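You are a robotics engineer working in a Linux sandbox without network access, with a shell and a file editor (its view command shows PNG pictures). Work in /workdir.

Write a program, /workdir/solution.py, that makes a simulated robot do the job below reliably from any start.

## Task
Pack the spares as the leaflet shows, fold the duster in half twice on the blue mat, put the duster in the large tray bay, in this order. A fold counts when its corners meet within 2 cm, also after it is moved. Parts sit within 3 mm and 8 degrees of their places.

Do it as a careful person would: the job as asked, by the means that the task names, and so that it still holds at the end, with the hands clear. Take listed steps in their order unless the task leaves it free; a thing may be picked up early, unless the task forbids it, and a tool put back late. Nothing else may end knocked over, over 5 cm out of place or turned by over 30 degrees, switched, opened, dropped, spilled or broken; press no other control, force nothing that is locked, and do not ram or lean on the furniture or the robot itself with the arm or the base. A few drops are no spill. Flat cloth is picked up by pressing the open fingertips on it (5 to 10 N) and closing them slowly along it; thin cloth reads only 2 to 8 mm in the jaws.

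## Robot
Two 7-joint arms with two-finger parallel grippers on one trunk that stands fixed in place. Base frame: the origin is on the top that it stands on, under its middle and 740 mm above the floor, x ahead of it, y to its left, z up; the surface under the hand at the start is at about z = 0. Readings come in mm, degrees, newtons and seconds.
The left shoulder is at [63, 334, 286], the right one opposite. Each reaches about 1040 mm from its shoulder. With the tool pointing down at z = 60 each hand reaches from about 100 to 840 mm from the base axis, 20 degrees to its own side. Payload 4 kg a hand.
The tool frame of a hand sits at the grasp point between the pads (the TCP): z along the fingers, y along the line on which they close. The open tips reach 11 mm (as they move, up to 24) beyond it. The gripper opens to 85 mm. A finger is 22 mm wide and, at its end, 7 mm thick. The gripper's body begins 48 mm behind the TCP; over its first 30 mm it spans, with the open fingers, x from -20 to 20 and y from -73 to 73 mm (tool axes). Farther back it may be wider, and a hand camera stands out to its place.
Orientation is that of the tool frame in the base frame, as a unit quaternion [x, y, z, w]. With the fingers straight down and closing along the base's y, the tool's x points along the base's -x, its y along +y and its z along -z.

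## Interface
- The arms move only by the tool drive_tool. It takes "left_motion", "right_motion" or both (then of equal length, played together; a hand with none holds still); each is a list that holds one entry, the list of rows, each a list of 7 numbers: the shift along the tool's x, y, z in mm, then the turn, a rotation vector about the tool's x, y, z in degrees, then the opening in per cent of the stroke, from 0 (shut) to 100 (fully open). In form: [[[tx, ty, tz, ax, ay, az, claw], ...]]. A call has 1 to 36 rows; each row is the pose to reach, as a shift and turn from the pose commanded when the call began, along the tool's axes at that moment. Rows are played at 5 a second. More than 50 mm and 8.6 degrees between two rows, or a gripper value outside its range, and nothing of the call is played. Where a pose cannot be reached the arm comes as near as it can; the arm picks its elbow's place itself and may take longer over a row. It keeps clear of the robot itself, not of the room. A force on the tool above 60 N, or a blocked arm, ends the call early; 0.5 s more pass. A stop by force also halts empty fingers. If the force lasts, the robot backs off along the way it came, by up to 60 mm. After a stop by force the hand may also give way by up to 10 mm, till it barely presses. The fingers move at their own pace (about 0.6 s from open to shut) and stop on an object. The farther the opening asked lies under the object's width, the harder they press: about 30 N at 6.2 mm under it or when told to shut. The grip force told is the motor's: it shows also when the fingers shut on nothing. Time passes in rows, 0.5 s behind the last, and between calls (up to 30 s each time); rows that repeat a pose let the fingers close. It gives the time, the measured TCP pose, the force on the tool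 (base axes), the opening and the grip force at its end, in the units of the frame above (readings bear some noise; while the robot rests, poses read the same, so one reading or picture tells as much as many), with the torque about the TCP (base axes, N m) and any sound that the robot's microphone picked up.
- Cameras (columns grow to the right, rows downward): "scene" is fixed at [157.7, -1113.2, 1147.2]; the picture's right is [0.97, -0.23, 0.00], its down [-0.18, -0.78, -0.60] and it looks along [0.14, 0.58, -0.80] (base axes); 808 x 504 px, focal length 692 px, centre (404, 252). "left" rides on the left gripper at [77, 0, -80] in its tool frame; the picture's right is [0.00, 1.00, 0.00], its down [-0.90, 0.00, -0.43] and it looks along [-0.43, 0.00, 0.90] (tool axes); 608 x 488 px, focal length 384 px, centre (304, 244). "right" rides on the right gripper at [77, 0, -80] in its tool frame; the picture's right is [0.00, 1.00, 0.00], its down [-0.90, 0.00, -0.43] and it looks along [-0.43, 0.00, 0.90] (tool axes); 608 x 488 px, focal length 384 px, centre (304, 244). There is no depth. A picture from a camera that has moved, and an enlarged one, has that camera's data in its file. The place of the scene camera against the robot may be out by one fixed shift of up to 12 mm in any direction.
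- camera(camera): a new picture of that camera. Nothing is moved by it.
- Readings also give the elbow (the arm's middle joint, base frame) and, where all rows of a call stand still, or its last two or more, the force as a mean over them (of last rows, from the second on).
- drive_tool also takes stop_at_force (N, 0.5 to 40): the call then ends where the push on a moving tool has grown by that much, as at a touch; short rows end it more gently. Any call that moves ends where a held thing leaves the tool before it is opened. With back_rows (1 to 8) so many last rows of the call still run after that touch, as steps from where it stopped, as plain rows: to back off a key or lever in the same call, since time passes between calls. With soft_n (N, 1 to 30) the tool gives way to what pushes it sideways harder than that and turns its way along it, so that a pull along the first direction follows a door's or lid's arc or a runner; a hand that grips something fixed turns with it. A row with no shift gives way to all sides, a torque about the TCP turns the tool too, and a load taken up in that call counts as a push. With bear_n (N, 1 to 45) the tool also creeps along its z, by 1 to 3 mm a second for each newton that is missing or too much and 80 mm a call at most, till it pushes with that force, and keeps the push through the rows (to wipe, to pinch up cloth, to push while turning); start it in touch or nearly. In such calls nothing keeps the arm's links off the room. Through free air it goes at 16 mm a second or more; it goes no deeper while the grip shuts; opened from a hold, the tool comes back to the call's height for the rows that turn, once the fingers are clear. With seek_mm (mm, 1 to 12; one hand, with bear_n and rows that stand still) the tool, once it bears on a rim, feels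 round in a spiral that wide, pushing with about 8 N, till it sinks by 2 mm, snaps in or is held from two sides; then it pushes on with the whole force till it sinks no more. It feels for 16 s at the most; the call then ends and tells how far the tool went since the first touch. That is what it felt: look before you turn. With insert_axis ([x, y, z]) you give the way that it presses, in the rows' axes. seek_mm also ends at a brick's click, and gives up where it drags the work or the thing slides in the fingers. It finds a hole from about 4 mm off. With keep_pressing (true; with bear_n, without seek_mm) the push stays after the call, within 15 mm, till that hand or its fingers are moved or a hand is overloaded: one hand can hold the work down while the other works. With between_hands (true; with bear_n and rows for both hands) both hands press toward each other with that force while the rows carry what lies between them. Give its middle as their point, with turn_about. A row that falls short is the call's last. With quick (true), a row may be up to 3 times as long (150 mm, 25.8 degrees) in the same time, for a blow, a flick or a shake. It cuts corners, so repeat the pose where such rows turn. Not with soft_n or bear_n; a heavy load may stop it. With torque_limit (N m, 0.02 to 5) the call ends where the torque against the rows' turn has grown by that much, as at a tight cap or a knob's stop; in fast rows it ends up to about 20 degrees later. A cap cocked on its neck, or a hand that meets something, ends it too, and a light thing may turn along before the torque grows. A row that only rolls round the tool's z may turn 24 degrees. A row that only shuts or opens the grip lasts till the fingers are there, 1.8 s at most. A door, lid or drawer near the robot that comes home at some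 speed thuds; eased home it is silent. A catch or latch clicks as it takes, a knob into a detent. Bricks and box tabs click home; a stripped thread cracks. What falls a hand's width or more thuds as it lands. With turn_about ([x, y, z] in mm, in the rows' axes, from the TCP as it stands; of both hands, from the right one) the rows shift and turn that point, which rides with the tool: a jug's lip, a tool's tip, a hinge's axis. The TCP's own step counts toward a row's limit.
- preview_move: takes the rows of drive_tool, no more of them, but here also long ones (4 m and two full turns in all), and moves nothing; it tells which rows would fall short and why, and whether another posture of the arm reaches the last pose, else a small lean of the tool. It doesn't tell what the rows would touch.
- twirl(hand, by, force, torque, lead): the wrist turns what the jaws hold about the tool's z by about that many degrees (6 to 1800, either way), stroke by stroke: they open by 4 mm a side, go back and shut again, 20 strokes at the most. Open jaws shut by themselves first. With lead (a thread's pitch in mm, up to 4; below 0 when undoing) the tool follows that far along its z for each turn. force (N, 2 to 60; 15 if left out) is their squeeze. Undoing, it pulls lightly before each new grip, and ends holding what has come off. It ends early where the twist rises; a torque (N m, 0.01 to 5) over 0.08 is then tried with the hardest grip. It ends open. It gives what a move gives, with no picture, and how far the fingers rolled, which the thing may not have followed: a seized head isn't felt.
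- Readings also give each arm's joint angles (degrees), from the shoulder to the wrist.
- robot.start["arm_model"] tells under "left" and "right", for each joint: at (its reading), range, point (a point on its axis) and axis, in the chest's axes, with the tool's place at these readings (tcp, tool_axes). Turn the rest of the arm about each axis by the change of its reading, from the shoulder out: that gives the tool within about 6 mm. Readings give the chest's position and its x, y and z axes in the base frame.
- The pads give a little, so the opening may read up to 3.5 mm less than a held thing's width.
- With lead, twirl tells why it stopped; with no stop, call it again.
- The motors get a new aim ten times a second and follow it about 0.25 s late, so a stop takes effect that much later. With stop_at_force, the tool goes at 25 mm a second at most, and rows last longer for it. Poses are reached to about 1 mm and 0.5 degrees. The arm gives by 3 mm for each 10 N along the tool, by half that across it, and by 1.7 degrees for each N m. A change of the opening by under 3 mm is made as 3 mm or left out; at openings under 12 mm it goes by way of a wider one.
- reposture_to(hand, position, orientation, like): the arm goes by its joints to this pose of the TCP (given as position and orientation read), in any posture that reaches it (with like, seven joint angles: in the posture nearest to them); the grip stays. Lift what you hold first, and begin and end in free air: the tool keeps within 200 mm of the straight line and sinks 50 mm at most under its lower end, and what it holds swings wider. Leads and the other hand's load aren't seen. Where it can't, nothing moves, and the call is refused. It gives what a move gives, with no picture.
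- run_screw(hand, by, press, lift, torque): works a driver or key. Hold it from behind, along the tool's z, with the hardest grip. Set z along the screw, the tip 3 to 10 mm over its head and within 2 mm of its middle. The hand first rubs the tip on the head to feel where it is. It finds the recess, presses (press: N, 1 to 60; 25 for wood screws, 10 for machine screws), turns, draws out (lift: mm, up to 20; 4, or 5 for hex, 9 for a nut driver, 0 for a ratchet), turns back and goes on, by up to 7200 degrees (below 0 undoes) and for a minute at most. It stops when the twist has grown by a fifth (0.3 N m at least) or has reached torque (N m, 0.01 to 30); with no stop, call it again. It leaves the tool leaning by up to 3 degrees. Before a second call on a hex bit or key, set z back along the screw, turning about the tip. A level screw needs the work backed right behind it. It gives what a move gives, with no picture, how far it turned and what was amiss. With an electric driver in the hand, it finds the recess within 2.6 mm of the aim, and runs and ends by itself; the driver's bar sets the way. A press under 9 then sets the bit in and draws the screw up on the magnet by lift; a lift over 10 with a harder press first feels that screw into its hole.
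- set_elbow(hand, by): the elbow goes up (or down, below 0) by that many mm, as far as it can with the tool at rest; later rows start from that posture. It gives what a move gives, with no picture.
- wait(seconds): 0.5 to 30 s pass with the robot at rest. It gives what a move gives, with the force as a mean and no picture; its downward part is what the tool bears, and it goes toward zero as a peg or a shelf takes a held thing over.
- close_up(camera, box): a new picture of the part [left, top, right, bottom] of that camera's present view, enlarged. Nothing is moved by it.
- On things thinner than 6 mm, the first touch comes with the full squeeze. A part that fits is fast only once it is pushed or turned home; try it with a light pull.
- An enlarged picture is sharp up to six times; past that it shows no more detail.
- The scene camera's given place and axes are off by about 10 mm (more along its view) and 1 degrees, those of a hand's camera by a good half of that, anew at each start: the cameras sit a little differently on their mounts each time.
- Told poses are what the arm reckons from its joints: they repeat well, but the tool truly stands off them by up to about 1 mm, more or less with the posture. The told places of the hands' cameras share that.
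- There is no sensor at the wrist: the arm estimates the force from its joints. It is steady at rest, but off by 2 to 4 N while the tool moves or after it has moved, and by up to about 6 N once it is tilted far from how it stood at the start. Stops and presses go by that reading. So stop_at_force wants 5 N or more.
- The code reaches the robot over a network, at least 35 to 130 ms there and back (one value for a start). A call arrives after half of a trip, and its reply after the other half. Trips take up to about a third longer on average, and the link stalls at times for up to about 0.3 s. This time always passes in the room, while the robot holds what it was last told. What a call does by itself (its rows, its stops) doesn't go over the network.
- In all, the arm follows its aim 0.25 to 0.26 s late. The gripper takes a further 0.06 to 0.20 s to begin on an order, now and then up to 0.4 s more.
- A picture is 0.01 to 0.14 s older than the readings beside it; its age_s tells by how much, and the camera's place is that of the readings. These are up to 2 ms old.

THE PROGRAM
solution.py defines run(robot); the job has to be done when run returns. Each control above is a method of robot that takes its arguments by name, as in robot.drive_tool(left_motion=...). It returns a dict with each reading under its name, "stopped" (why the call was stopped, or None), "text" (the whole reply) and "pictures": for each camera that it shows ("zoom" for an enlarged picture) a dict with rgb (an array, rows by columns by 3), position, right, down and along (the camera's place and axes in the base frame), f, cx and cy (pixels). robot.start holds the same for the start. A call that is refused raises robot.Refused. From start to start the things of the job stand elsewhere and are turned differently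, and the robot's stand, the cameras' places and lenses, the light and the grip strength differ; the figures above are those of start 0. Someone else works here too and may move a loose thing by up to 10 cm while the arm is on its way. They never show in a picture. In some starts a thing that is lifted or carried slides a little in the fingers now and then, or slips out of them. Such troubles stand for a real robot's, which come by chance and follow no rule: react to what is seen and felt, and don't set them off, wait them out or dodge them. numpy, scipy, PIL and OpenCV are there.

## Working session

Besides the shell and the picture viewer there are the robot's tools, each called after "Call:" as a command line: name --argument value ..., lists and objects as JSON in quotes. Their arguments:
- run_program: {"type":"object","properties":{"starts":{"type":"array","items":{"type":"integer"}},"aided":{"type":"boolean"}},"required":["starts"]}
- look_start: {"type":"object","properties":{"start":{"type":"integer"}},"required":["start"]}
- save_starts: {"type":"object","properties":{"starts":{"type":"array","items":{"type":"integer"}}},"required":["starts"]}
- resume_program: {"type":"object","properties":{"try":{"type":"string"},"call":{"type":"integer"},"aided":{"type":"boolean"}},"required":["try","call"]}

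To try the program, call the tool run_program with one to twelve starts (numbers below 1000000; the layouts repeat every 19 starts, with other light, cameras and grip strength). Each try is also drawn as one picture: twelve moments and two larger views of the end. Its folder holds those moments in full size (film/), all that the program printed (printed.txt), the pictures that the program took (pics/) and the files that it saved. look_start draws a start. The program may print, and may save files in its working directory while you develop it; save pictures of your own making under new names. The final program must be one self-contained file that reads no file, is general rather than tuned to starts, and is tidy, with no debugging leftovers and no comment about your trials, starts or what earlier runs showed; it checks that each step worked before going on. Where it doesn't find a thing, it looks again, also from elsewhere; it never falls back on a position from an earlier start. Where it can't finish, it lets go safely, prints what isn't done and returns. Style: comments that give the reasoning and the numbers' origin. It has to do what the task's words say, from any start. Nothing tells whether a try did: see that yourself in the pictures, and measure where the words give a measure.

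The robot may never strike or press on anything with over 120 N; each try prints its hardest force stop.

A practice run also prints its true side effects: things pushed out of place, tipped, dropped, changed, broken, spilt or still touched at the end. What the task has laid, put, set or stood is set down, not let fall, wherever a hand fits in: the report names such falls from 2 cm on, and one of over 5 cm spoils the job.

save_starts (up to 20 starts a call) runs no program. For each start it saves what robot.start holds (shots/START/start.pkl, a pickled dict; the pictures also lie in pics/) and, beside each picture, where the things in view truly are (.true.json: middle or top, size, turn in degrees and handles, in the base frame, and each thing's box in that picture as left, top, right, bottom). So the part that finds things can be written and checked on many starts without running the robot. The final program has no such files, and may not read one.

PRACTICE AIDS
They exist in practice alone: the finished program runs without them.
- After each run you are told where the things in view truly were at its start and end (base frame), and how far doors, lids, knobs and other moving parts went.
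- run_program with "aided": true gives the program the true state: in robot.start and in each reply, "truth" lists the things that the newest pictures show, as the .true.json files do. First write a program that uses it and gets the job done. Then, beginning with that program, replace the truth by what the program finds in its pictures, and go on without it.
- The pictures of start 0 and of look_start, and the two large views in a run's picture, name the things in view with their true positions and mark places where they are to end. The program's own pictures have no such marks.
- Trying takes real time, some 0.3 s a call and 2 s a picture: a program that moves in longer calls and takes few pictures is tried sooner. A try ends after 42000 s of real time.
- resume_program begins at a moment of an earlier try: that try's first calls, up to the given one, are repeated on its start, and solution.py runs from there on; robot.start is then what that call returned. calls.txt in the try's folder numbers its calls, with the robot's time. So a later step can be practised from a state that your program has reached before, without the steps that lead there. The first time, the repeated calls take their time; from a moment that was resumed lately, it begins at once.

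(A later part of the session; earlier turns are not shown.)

```bash
cd /workdir; wc dev/src/*.py; cat dev/build.sh; cat solution.py
```

```text
   118    757   5353 dev/src/a_head.py
   312   2418  19015 dev/src/b_see.py
   187   1138   9750 dev/src/c_move.py
   108    746   6011 dev/src/d_bench.py
   430   3263  25994 dev/src/e_pack.py
   148   1142   8697 dev/src/f_outline.py
   624   5007  37656 dev/src/g_fold.py
    49    204   1838 dev/src/z_run.py
  1976  14675 114314 total
#!/bin/bash
cat /workdir/dev/src/*.py > /workdir/dev/main.py
import sys; sys.path.insert(0,'/workdir/dev')
import st, dv
def run(robot):
    st.once(robot, depths=(77,61,67), half=45)
```

```bash
cd /workdir; head -c 29000 dev/src/g_fold.py
```

```text
# --------------------------------------------------------------------------- the duster

CLOTH_TOP = MAT_TOP + 2.0
# Mat coordinates that leave room for both hands between the trunk, the right arm's foot, the leaflet and the tray.
RIGHT_HEM, NEAR_HEM, FAR_HEM, OPEN_HEM = 160.0, -65.0, 205.0, 180.0
LAYER = 0.85    # thickness of the cloth under a pressing finger
PINCH = 45.0    # opening from which flat cloth is gathered
INSET = 18.0    # from a corner to the middle of the fingers that hold it
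OTHER = {"left": "right", "right": "left"}
ABREAST, WIDEST = 195.0, 285.0   # least and greatest distance of the hands side by side


class Folder:
    """Spreads the duster, folds it and lays it in the bay."""

    def __init__(self, bench):
        self.bench, self.arms, self.mat = bench, bench.arms, bench.mat
        self.yaw = self.mat.yaw + 180   # jaws across the line between the hands, cameras toward the tray
        self.sure = []                  # places known to be the cloth's own corners
        self.used = []                  # places where it was last held
        self.repeats = 1                # how often in a row it was held there
        self.drawn = None               # the way that it was last drawn over the mat

    # ---- looking

    def view_of(self, hand, place, height):
        """The outline from right above `place`. The camera is tipped so that it shows above the fingers."""
        pose = Pose.looking(at_height(place, 0) - self.mat.u * height * np.tan(np.radians(13)),
                            height / np.cos(np.radians(13)), self.yaw, 13)
        view = self.bench.look(hand, pose)
        if hand == "left" and self.arms.now["left_joint angles"][2] < -50:   # its elbow is swinging out toward the wall
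            self.bench.park(hand)
        return Outline(view, CLOTH_TOP)

    def survey(self, place=None):
        """The whole outline, wherever the duster has got to."""
        mat = self.mat
        place = mat(0, 70) if place is None else place
        self.bench.park("right")
        for hand, place in (("left", place), ("left", mat(-120, 120)), ("right", mat(300, 0)), ("left", mat(20, 250))):
            if hand == "right":
                self.bench.park("left")
            outline = self.view_of(hand, place, 540)
            if outline.area and not outline.whole and np.hypot(*(outline.middle - place)[:2]) > 40:
                outline = self.view_of(hand, outline.middle, 560)
            if outline.area:
                return outline
            self.bench.park(hand)
        raise Trouble("the duster was not found")

    # ---- taking hold

    def reach(self, hand, tips, yaw, gap=0.0, way=None):
        """The pose with the fingertips at `tips`, leaning toward `way` as much as the arm needs. By
        default that is along the fingers' width, so that both of them touch."""
        if way is None:
            way = heading(yaw) * np.sign(heading(yaw) @ (SHOULDER[hand] - tips))
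        pose = Pose.of_tips(tips, yaw, 0 * UP, gap)
        for _ in range(3):
            pose = Pose.of_tips(tips, yaw, Pose(pose.place, yaw).eased(hand, way).lean, gap)
        return pose

    def strain(self, hand, grip):
        """How awkward a grip is, from 0 on; infinite if the hand would be too near the tray's walls or the leaflet."""
        (u, v), in_tray = self.mat.local(grip.place), self.bench.tray.local(grip.place)
        lean = np.linalg.norm(grip.lean)
        clear = u < 188 and v < (220 if u > -20 else 300) or hand == "right" and np.all(abs(in_tray - BAY_CENTRE) < (72, 58))
        if not clear or lean > 36 or np.hypot(*grip.place[:2]) < 80:
            return np.inf
        return lean / 100 + max(abs(grip.yaw - 110) - 60, 0) / 200

    def corner_grip(self, hand, outline, corner, toward, inset=INSET):
        """Jaws across the hem that runs from this corner toward the other hand, the outer finger off the cloth."""
        hem = unit(sum(corner.edges)) if corner.angle < 60 else max(corner.edges, key=lambda edge: edge @ toward)
        hem = hem if hem @ toward > 0.7 else toward
        frame = Frame(corner.place, bearing(hem))
        along, across = frame.local(outline.points).T
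        under = across[(abs(along - inset) < 8) & (abs(across) < 45)]
        side = np.sign(frame.v @ (outline.middle - corner.place))
        # 6 mm inside the hem; a tip that is narrower than the jaws is taken by its middle.
        if len(under) == 0:
            offset = 0.0
        elif np.ptp(under) > 6 and (abs(along - inset)[abs(across) < 45] < 2).sum() > 5 and np.ptp(under) < 34:
            offset = (under.max() + under.min()) / 2
        else:
            offset = side * (np.percentile(side * under, 15) + 6)
        yaw = bearing(hem if hand == "left" else -hem) + 180
        return self.reach(hand, frame(inset, offset, CLOTH_TOP), 135 + wrap(yaw - 135), PINCH)

    def holding(self, *hands):
        return all(self.arms.gripping(hand) for hand in hands)

    def pinch(self, grips, ease=0):
        """Press the open fingertips on the cloth and shut them slowly. From the opening `ease` on they stop pressing,
        so that the ridge between them is not crushed into pleats."""
        arms = self.arms
        if not arms.go(**{hand: grip.shifted(85 * UP) for hand, grip in grips.items()}):
            return False
        arms.go(15.0, **{hand: grip.shifted(18 * UP) for hand, grip in grips.items()})
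        for hand in grips:
            for _ in range(2):
                if arms.force(hand)[2] < 3.5:
                    arms.touch(hand, arms.aim[hand].place[2] - grips[hand].place[2] + 9)
        for _ in range(3):   # cloth that slides from under a finger ends the call, as if it had been dropped
            wide = max(arms.width(hand) for hand in grips)
            if wide < max(ease + 3, 13) or arms.play({hand: [arms.aim[hand].but(gap=gap) for gap in closing(wide, ease)] for hand in grips}, bear_n=7):
                break
        if ease and not arms.play({hand: [arms.aim[hand].but(gap=gap).shifted(z * UP) for gap, z in easing(ease)] for hand in grips}):
            arms.jaws(3, **dict.fromkeys(grips, 0.0))
        log("  pinched", *[(h[0], round(arms.measured(h).place[2]), arms.width(h)) for h in grips])
        return self.holding(*grips)

    def let_go(self, *hands, gap=36.0):
        self.arms.jaws(3, **{hand: gap for hand in hands})
        self.arms.lift(130, *hands, step=15.0)

    def ready(self):
        """Poses from which the hands can get to any grips side by side."""
        return {"left": Pose(self.mat(-80, 100, 220), self.yaw), "right": Pose(self.mat(160, 100, 220), self.yaw)}

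    def abreast(self, us, path):
        """Poses that take the fingertips of the hands, each at its u, along a path of (v, z)."""
        return {hand: [self.reach(hand, self.mat(u, v, z), self.yaw, way=-self.mat.v) for v, z in path] for hand, u in us.items()}

    def track(self, us, path, step=20.0):
        return self.arms.go(step, -self.mat.v, **self.abreast(us, path))

    def raising(self, grips, us, z):
        """Poses from two grips up to the height z over the mat's middle. The hands swing round each
        other, since on straight lines they could come too close."""
        starts = {hand: grip.shifted(60 * UP).but(gap=0.0) for hand, grip in grips.items()}
        ends = self.abreast(us, [(100, z)])
        rows = {hand: [starts[hand]] for hand in HANDS}
        for t in (0.25, 0.5, 0.75, 1.0):
            left, right = (starts[hand].toward(ends[hand][0], t) for hand in HANDS)
            line = right.place - left.place
            apart = unit(line) * max(us["right"] - us["left"] - np.linalg.norm(line), 0) / 2
            rows["left"].append(left.shifted(-apart).eased("left"))
            rows["right"].append(right.shifted(apart).eased("right"))
        return rows

    @staticmethod
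    def stations(grips, beyond):
        """The hands' u that keep their distance, with `beyond` mm of cloth outside the right one."""
        span = min(np.hypot(*(grips["right"].place - grips["left"].place)[:2]), WIDEST)
        return {"left": RIGHT_HEM - beyond - span, "right": RIGHT_HEM - beyond}

    # ---- spreading

    def rate(self, corner):
        return corner.clean + 0.2 * (corner.angle < 100) + 0.4 * corner.among(self.sure) - 0.3 * self.repeats * corner.among(self.used)

    def best_pair(self, outline):
        """The two places most likely to be the ends of one hem, and the grips for them; None if there are none."""
        plans, longest = [], DUSTER + 30 if outline.area > 0.6 * DUSTER ** 2 else np.inf   # opposite corners would halve it
        for left, right in outline.pairs():
            span = np.linalg.norm(right.place - left.place)
            toward = unit(right.place - left.place)
            # The arms can cross only a little. Two doubled corners would just keep the folds between them.
            if ABREAST + 2 * INSET < span < longest and toward[1] < 0.5 and max(left.clean, right.clean) > 0.55:
                # A grip creases the corner beside it. Once the duster is open, they are taken as far off as there is room for.
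                inset = min((span - ABREAST) / 2, 2 * INSET if outline.area > 0.85 * DUSTER ** 2 else INSET)
                grips = {"left": self.corner_grip("left", outline, left, toward, inset),
                         "right": self.corner_grip("right", outline, right, -toward, inset)}
                merit = self.rate(left) + self.rate(right) - sum(self.strain(*g) for g in grips.items())
                merit += (span < DUSTER + 15) * (0.3 + 0.5 * outline.straight(left.place, right.place))
                if outline.area > 0.85 * DUSTER ** 2:   # from the far side it is laid out best, with the fingers plumb
                    merit += 0.4 * (min(self.mat.local(c.place)[1] for c in (left, right)) > 130)
                plans.append((merit, (left, right), grips, inset + right.short))
        for merit, pair, grips, overhang in sorted((p for p in plans if p[0] > -np.inf), key=lambda plan: -plan[0])[:8]:
            up = self.raising(grips, self.stations(grips, overhang), 290)
            if self.arms.can({hand: [self.ready()[hand], grip.shifted(85 * UP), grip] + up[hand] for hand, grip in grips.items()}):
                log(" pair", merit, *[c.clean for c in pair], *[c.short for c in pair], *[self.mat.local(g.place) for g in grips.values()],
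                    *[round(g.yaw) for g in grips.values()], np.linalg.norm(grips["right"].lean))
                return pair, grips, overhang
            log(" cannot", merit, *[self.mat.local(g.place) for g in grips.values()])
        return None

    def lay_out(self, beyond, onward, stretch):
        """Hang the duster from both hands and lay it out toward the far (1) or near (-1) side of the mat."""
        mat, arms = self.mat, self.arms
        us = self.stations(arms.aim, beyond)
        arms.go(25.0, **self.raising(arms.aim, us, 290))
        if not self.holding(*HANDS):
            return self.go_on_singly()
        room = us["left"] - (us["right"] - WIDEST)
        if stretch and room > 15:
            # A stop at 5 N comes some 15 mm after the cloth is taut, as the arms give.
            arms.go(5.0, left=arms.aim["left"].shifted(-room * mat.u), stop_at_force=5)
            us["left"] = min(us["left"], mat.local(arms.aim["left"].place)[0] + 15)
            log("  taut", us["right"] - us["left"], arms.now["stopped"] and "stop", arms.force("left") @ mat.u)
        first, last = (NEAR_HEM - 22, FAR_HEM - 22) if onward > 0 else (FAR_HEM + 5, NEAR_HEM + 8)
        # Some 245 mm hang below the fingers. The hands go a little farther than that, so that it ends up taut.
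        for path, step in (([(first, 290), (first, 262)], 25.0), ([(last - 70 * onward, 70), (last, 12)], 15.0)):
            if not self.holding(*HANDS) or not self.track(us, path, step):
                return self.go_on_singly()
        log("  held", arms.width("left"), arms.width("right"))
        self.let_go(*HANDS)
        self.used = [mat(us["left"] - INSET, last + 15 * onward), mat(RIGHT_HEM, last + 15 * onward)]
        self.drawn = onward * mat.v

    def go_on_singly(self):
        """One of two hands has lost the duster: the other still has to lay it down."""
        hand = max(HANDS, key=self.arms.width)
        log("  singly", hand, self.arms.width(hand))
        self.let_go(OTHER[hand])
        self.bench.park(OTHER[hand])
        if self.holding(hand):
            self.trail(hand)
        self.let_go(hand)

    def hang_out(self, outline, pair, grips, overhang):
        left, right = (corner.place for corner in pair)
        # It leaves the jaws cleanly only if it trails on the side where it lay when they took it. That matters
        # when these are surely its corners; if not, it is laid outward, where its next ones are best reached.
        beyond = np.cross(right - left, outline.middle - left)[2] > 0
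        onward = -1 if beyond and min(self.rate(c) for c in pair) > P["natural"] else 1
        self.arms.go(**self.ready())
        self.repeats = self.repeats + 1 if all(c.among(self.used) for c in pair) else 1
        self.sure, self.used = [], [left, right]
        if self.pinch(grips):
            self.lay_out(overhang, onward, stretch=not outline.straight(left, right))
        else:
            self.let_go(*HANDS)

    def drag_out(self, outline):
        """Begin afresh: hang the duster from one hand, by its top layer and near one of its own corners.
        On the tray's smooth floor a pinch takes all layers, so from there it is only brought back, with those corners trailing."""
        plans, in_tray = [], np.all(abs(self.bench.tray.local(outline.middle)) < TRAY_HALF)
        for corner in outline.corners():
            inward = unit(sum(corner.edges))
            merit = self.rate(corner) + corner.among(self.sure)
            if in_tray and self.sure:
                merit = np.linalg.norm(corner.place - self.sure[0]) / 100
            for hand in HANDS:
                for depth in (40, 70):
                    grip = self.reach(hand, corner.place + depth * inward, 135 + wrap(bearing(inward) - 45, 180), PINCH)
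                    plans.append((merit - self.strain(hand, grip) - (hand == "right") - depth / 30, hand, grip, corner))
        for merit, hand, grip, corner in sorted(plans, key=lambda plan: -plan[0]):
            self.bench.park(OTHER[hand])
            if merit > -np.inf and self.arms.can({hand: [grip.shifted(85 * UP), grip]}):
                log(" drag", hand, self.mat.local(grip.place), grip.yaw)
                self.sure, self.used = [], [corner.place]
                if not (self.pinch({hand: grip}) and self.trail(hand, 270 if in_tray else 400)):
                    self.let_go(hand)
                return
        raise Trouble("the duster lies where it can't be picked up")

    def trail(self, hand, z=400):
        """Draw the duster out along the mat, from hanging at the height z. What trails farthest is a corner. Hung from that
        as well, it shows the next corners. True if it has been let go."""
        mat, arms = self.mat, self.arms
        start, end = (mat(130, 60, 365), mat(-140, 180, 40)) if hand == "left" else (mat(-90, 130, z), mat(150, 110, 40))
        arms.lift(250 if hand == "left" else z, hand, step=25.0)
        for place, step in ((start, 25.0), (end, 20.0)):
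            if self.holding(hand):
                arms.go(step, **{hand: Pose(place, self.yaw)})
        self.used, self.drawn = [], unit(at_height(end - start, 0))
        if hand == "right" or not self.holding(hand):
            return False
        outline = self.view_tail()
        tail = min(outline.corners() if outline.area else [], key=lambda c: c.place @ self.drawn, default=None)
        if tail is None:
            return False
        grip = self.corner_grip("right", outline, tail, unit(at_height(end - tail.place, 0)))
        log(" tail", mat.local(grip.place), grip.yaw, np.linalg.norm(grip.lean))
        if np.hypot(*(grip.place - end)[:2]) < ABREAST - 20 or self.strain("right", grip) == np.inf or not arms.can(
                {"right": [grip.shifted(85 * UP), grip]}):
            return False
        if not self.pinch({"right": grip}):
            self.let_go("right")
            return False
        self.lay_out(INSET, 1, stretch=True)
        self.sure = self.used[1:]
        return True

    def view_tail(self):
        return Outline(self.bench.look("right", Pose.looking(self.mat(20, 100), 420, self.yaw, 20)), CLOTH_TOP)

    def lies_flat(self, outline, limit):
        """Its corners and how short of each the cloth is, if it lies open and nothing is amiss by `limit`."""
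        quad = outline.quad(self.mat.yaw)
        short, bulge = outline.misfit(quad)
        log(" flat?", outline.area / DUSTER ** 2, lengths(quad), short, bulge, once=1)
        if outline.whole and outline.area > 0.88 * DUSTER ** 2 and max(*short, bulge - 12, *abs(lengths(quad) - DUSTER - 1) - 3) < limit:
            return quad, short
        return None, short

    def straighten(self, outline):
        """Of a duster that lies open but for its corners: get those out, be they folded over or tucked under."""
        for mend, least in ((self.sweep_out, 15), (self.roll_out, 8), (self.untuck, 9), (self.roll_out, 9)):
            quad, short = self.lies_flat(outline, 45)
            if quad is None:
                break
            faults = [(quad[k], outward(quad, k), short[k]) for k in np.flatnonzero(short >= least)]
            if mend == self.untuck and self.drawn is not None:   # the hem that was held may be tucked under as a whole
                for k, j in ((k, j) for k in np.flatnonzero(short < least) for j in (k ^ 1, 3 - k)):
                    way, lack = unit(quad[k] - quad[j]), DUSTER + 1 - np.linalg.norm(quad[k] - quad[j])
                    if way @ self.drawn > 0.8 and 11 < lack < 30:
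                        faults.append((quad[k] + 20 * unit(quad[j ^ 2] - quad[k]), way, max(lack, 14)))
            for fault in faults:
                mend(*fault, 1)
            outline = self.survey(quad.mean(axis=0)) if faults else outline
        return outline

    def part_tails(self, outline):
        """Doubled over, it trails two corners, one on the other, just where a finger has to press. Draw the
        upper one back; or, if that turns out to be the longer one, farther out. Gives the new outline."""
        tail = outline.farthest(-self.drawn)
        inward = unit(at_height(outline.middle - tail, 0))
        self.draw(tail + 68 * inward, 45 * inward, 2)
        outline = self.survey()
        if ((shorter := outline.farthest(-self.drawn)) - tail) @ inward > 12:
            self.draw(shorter + 35 * inward, -75 * inward, 2)
            outline = self.survey()
        return outline

    def spread(self):
        """Lay the duster out again and again, each time by its best corners, until it lies flat.
        Gives its corners and outline, or None."""
        best, stale, self.used, self.drawn = 1.0, 2, [], None   # heaped or folded, it is first hung from one hand
        for rounds in range(ROUNDS):
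            outline = self.straighten(self.survey())
            if (quad := self.lies_flat(outline, 8 + rounds / 2)[0]) is not None:   # a curl that stays is put up with in the end
                return quad, outline
            open_part = outline.area / DUSTER ** 2
            if self.drawn is not None:   # what trails farthest lies farthest from the hands, and of a square that is a corner
                outline = self.part_tails(outline) if 0.33 < open_part < 0.6 else outline
                self.sure, self.drawn = self.sure + [outline.farthest(-self.drawn)], None
            best, stale = (open_part, 0) if open_part > min(best + 0.08, 0.8) else (best, stale + 1)
            if stale < 2 and (plan := self.best_pair(outline)) is not None:
                self.hang_out(outline, *plan)
            else:
                self.drag_out(outline)
                best, stale = 0.0, 0
        return None

    # ---- smoothing

    def pressing(self, hand, place, yaw, layers, height):
        """The pose of the shut fingers at this height over where they would press that many layers flat."""
        in_tray = np.all(abs(self.bench.tray.local(place)) < TRAY_HALF)
        floor = TRAY_FLOOR if in_tray else MAT_TOP * (abs(self.mat.local(place)).max() < MAT_HALF + 6)
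        lean = np.linalg.norm(self.reach(hand, at_height(place, floor), yaw, way=-self.mat.v).lean)
        touch = floor + LAYER * layers + 7 * np.sin(np.radians(lean))   # leaning, they touch with an edge
        return self.reach(hand, at_height(place, touch + height), yaw, way=-self.mat.v)

    def work(self, way, poses, step, *yaws):
        """With whichever hand can, and its jaws along `way` if it can: go through poses(hand, yaw), the first
        and last of which are in free air."""
        square = sorted((y for y in bearing(way) + (-90, 90, 270, 450) if -25 < y < 295), key=lambda y: abs(y - 130))
        for hand in HANDS:
            for yaw in (*square, *yaws):
                rows = poses(hand, yaw)
                if self.strain(hand, rows[len(rows) // 2]) == np.inf:
                    continue
                self.bench.park(OTHER[hand])
                above = rows[0].shifted(45 * UP)
                if self.arms.can({hand: [above, rows[2], rows[-2]]}):
                    self.arms.go(**{hand: [above, rows[0]]})
                    self.arms.go(step, -self.mat.v, **{hand: rows[1:]})
                    # On the near side the hand is under the other arm, and has to come out before it can rise.
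                    above = rows[-1].shifted(45 * UP)
                    self.arms.go(**{hand: [above, above.shifted(max(70 - self.mat.local(above.place)[1], 0) * self.mat.v)]})
                    return
        log("  no stroke")

    def stroke(self, origin, way, layers, path, step):
        """Take the shut fingers of either hand along a path of (distance from `origin` along `way`, height).
        The arm gives 3 mm at 10 N, so that a height of -1 presses lightly and one of -3 firmly."""
        path = (path[0][0], 25), *path, (path[-1][0], 25)
        self.work(way, lambda hand, yaw: [self.pressing(hand, origin + d * way, yaw, layers, z) for d, z in path], step, self.yaw)

    def roll_out(self, corner, way, short, layers):
        """Pat toward a corner in low hops. The hops lift a dog-ear over, and the pats take out its crease.
        A plain stroke would not do: the cloth clings to the fingers and pleats ahead of them."""
        reach = max(2 * short + 15, 37)
        stops, hop = np.linspace(-reach, -4, int(reach / 12) + 1, retstep=True)
        path = [(d + ahead, z) for d in stops for ahead, z in ((0, 6), (0, 2), (0, -3), (0, -3), (0, 2.5), (hop / 2, 6))]
        self.stroke(corner, way, layers, path[:-1], 8.0)
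        log("  rolled", short, snap=1)

    def pat(self, start, end, count, layers):
        """Press straight down at so many places from `start` to `end`."""
        stops = np.linspace(0, np.linalg.norm(end - start), count)
        self.stroke(start, unit(end - start), layers, [(d, z) for d in stops for z in (25, 8, -3, -3, 25)][1:-1], 20.0)
        log("  patted", snap=1)

    def smooth(self, pin, way, layers, above):
        """Hold the cloth down at `pin` with one finger and spread the other along `way`, that far `above` it.
        5 mm above, it rolls out a hem that lies curled back; lower, it irons a fold."""
        path = [(14, 25), (14, 4), *((gap, -2) for gap in np.linspace(14, STROKE, 13)), (STROKE, -2), (STROKE, 25)]
        self.work(way, lambda hand, yaw: [astride(at_height(pin, MAT_TOP + LAYER * layers + z), way, yaw, gap, above) for gap, z in path], 11.0)
        log("  smoothed", snap=1)

    def sweep_out(self, corner, way, short, layers):
        """Roll out a large curl, which would rather push the whole duster along than open."""
        self.smooth(corner - max(2 * short + 30, 92) * way, way, layers, 5.0)

    def untuck(self, corner, way, short, layers):
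        """Press on a corner that is tucked under and draw it inward: its tip clings to what is below and comes
        out behind the fingers. Then step back onto the tip and draw it out to its place."""
        on, off = -0.9 * short - 7, -2.9 * short - 11
        self.stroke(corner, way, layers, [(on, 2), (on, -1), (on, -1), (off, -1), (off, -1), (off, 5), (off + short, 5),
                                          (off + short, -2), (off + short, -2), (-7, -1), (-7, -3), (-7, -3)], 4.0)
        log("  untucked", short, snap=1)

    def draw(self, start, way, layers):
        """Move the top layer by one finger. The others stay, as the mat holds better than cloth on cloth."""
        by = np.linalg.norm(way)
        self.stroke(start, way / by, layers, [(0, 8), (0, 2), (0, -1), (0, -1), (by, -1), (by, -1)], 8.0)

    def corner(self, hand, quad, k):
        """A close look at the right (0) or left (1) open corner of a stack: where the top layer's corner
        is, and the one that shows farthest from it."""
        self.bench.park(OTHER[hand])
        frame = Frame(quad[k], bearing(outward(quad, k)) - 45)
        view = self.bench.look(hand, Pose.looking(frame(-50, -20) if k else frame(-38, -38), 230, self.yaw + 45 + 45 * k, 19))
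        top, other = (frame(*p) for p in layers_at(view, frame))
        log("  corner", k, self.mat.local(quad[k]), self.mat.local(top), self.mat.local(other), snap=view)
        return top, other

    # ---- folding

    def midway(self, outline, quad, k):
        """The place on the open duster's midline that is 35 mm from its right (0) or left (1) side."""
        frame = Frame((quad[k] + quad[3 - k]) / 2 + 35 * unit(quad[1 - k] - quad[k]), bearing(quad[k] - quad[3 - k]))
        x, y = frame.local(outline.points).T
        far, near = (np.median(x[(abs(y) < 25) & (side * x > 100)]) for side in (1, -1))
        # Half of what it lacks in length there is creased up at the hem that was last held.
        creased = 0 if self.drawn is None else round(self.drawn @ frame.u) * max(DUSTER + 1 - far + near, 0) / 2
        return frame((far + near + creased) / 2, 0, CLOTH_TOP)

    def fold_once(self, quad, outline):
        """Lift it by its midline, so that both halves hang equally long, and lay them toward the near side."""
        right, left = (self.midway(outline, quad, k) for k in (0, 1))
        yaw = 135 + wrap(bearing(right - left) + 45)
        self.arms.go(**self.ready())
        if self.pinch({"left": self.reach("left", left, yaw, P["wide1"]), "right": self.reach("right", right, yaw, P["wide1"])}, P["ease1"]):
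            us = self.stations(self.arms.aim, P["beyond"])
            self.arms.go(15.0, **self.raising(self.arms.aim, us, 166))
            self.track(us, [(FAR_HEM, 166)])
            # The hems are swept along the mat before they bear weight, so that none of them is left curled ahead.
            self.track(us, [(FAR_HEM - 5, 128), (160, 114), (115, 85), (70, 40), (35, 12)], 12.0)
            log("  held", self.arms.width("left"), self.arms.width("right"))
        self.let_go(*HANDS, gap=34.0)

    def take_edge(self, hand, edge, inward, yaw, layers, draw=0.0, ease=0):
        """Take all layers at an edge, where a pinch would gather only the top one. One finger presses on them and
        draws the top layer inward by `draw`. Then the other comes down on the mat and shoves the edge up to the
        first. Gives how far from the edge they are held, or None."""
        arms, high, depths = self.arms, LAYER * layers, P["nose" if ease else "depths"]

        def pose(inner, gap, level, z):   # the hand rolls so that the outer finger is on that level
            tips = at_height(edge, MAT_TOP + (high + level) / 2 + z) + (inner - max(gap, 8) / 2) * inward
            return Pose.of_tips(tips, yaw, np.degrees((high - level) / (max(gap, 14) + 7)) * inward, gap)
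        # The outer finger starts 10 mm off the edge, and is 20 thick at the height of the tray's rim.
        if self.bench.tray.local(edge)[0] > -TRAY_HALF[0] - 34:
            return None
        self.bench.park(OTHER[hand])
        for depth in depths:   # enough for the layers to arch up between the fingers
            wide = min(depth + 10, STROKE)
            down = [pose(depth - draw, wide - draw, 5 * (draw > 0), z) for z in (60, 10, 3, -1, -1)]
            shut = [pose(depth, gap, 0, -1.8) for gap in (wide, *closing(wide))]
            if not arms.can({hand: [down[0], down[-1], shut[-1]]}):
                log("  no take")
                return None
            arms.go(**{hand: down[0]})
            arms.go(8.0, **{hand: down[1:]})
            if draw > 0:
                arms.go(**{hand: [pose(depth - d, wide - d, 5, -1) for d in (*np.arange(draw, 3, -4), 0, 0)]})
            if ease:
                arms.play({hand: [p for p in shut if p.gap >= ease + 3] + [pose(depth, ease, 0, -1.8)] * 2}, bear_n=10
```

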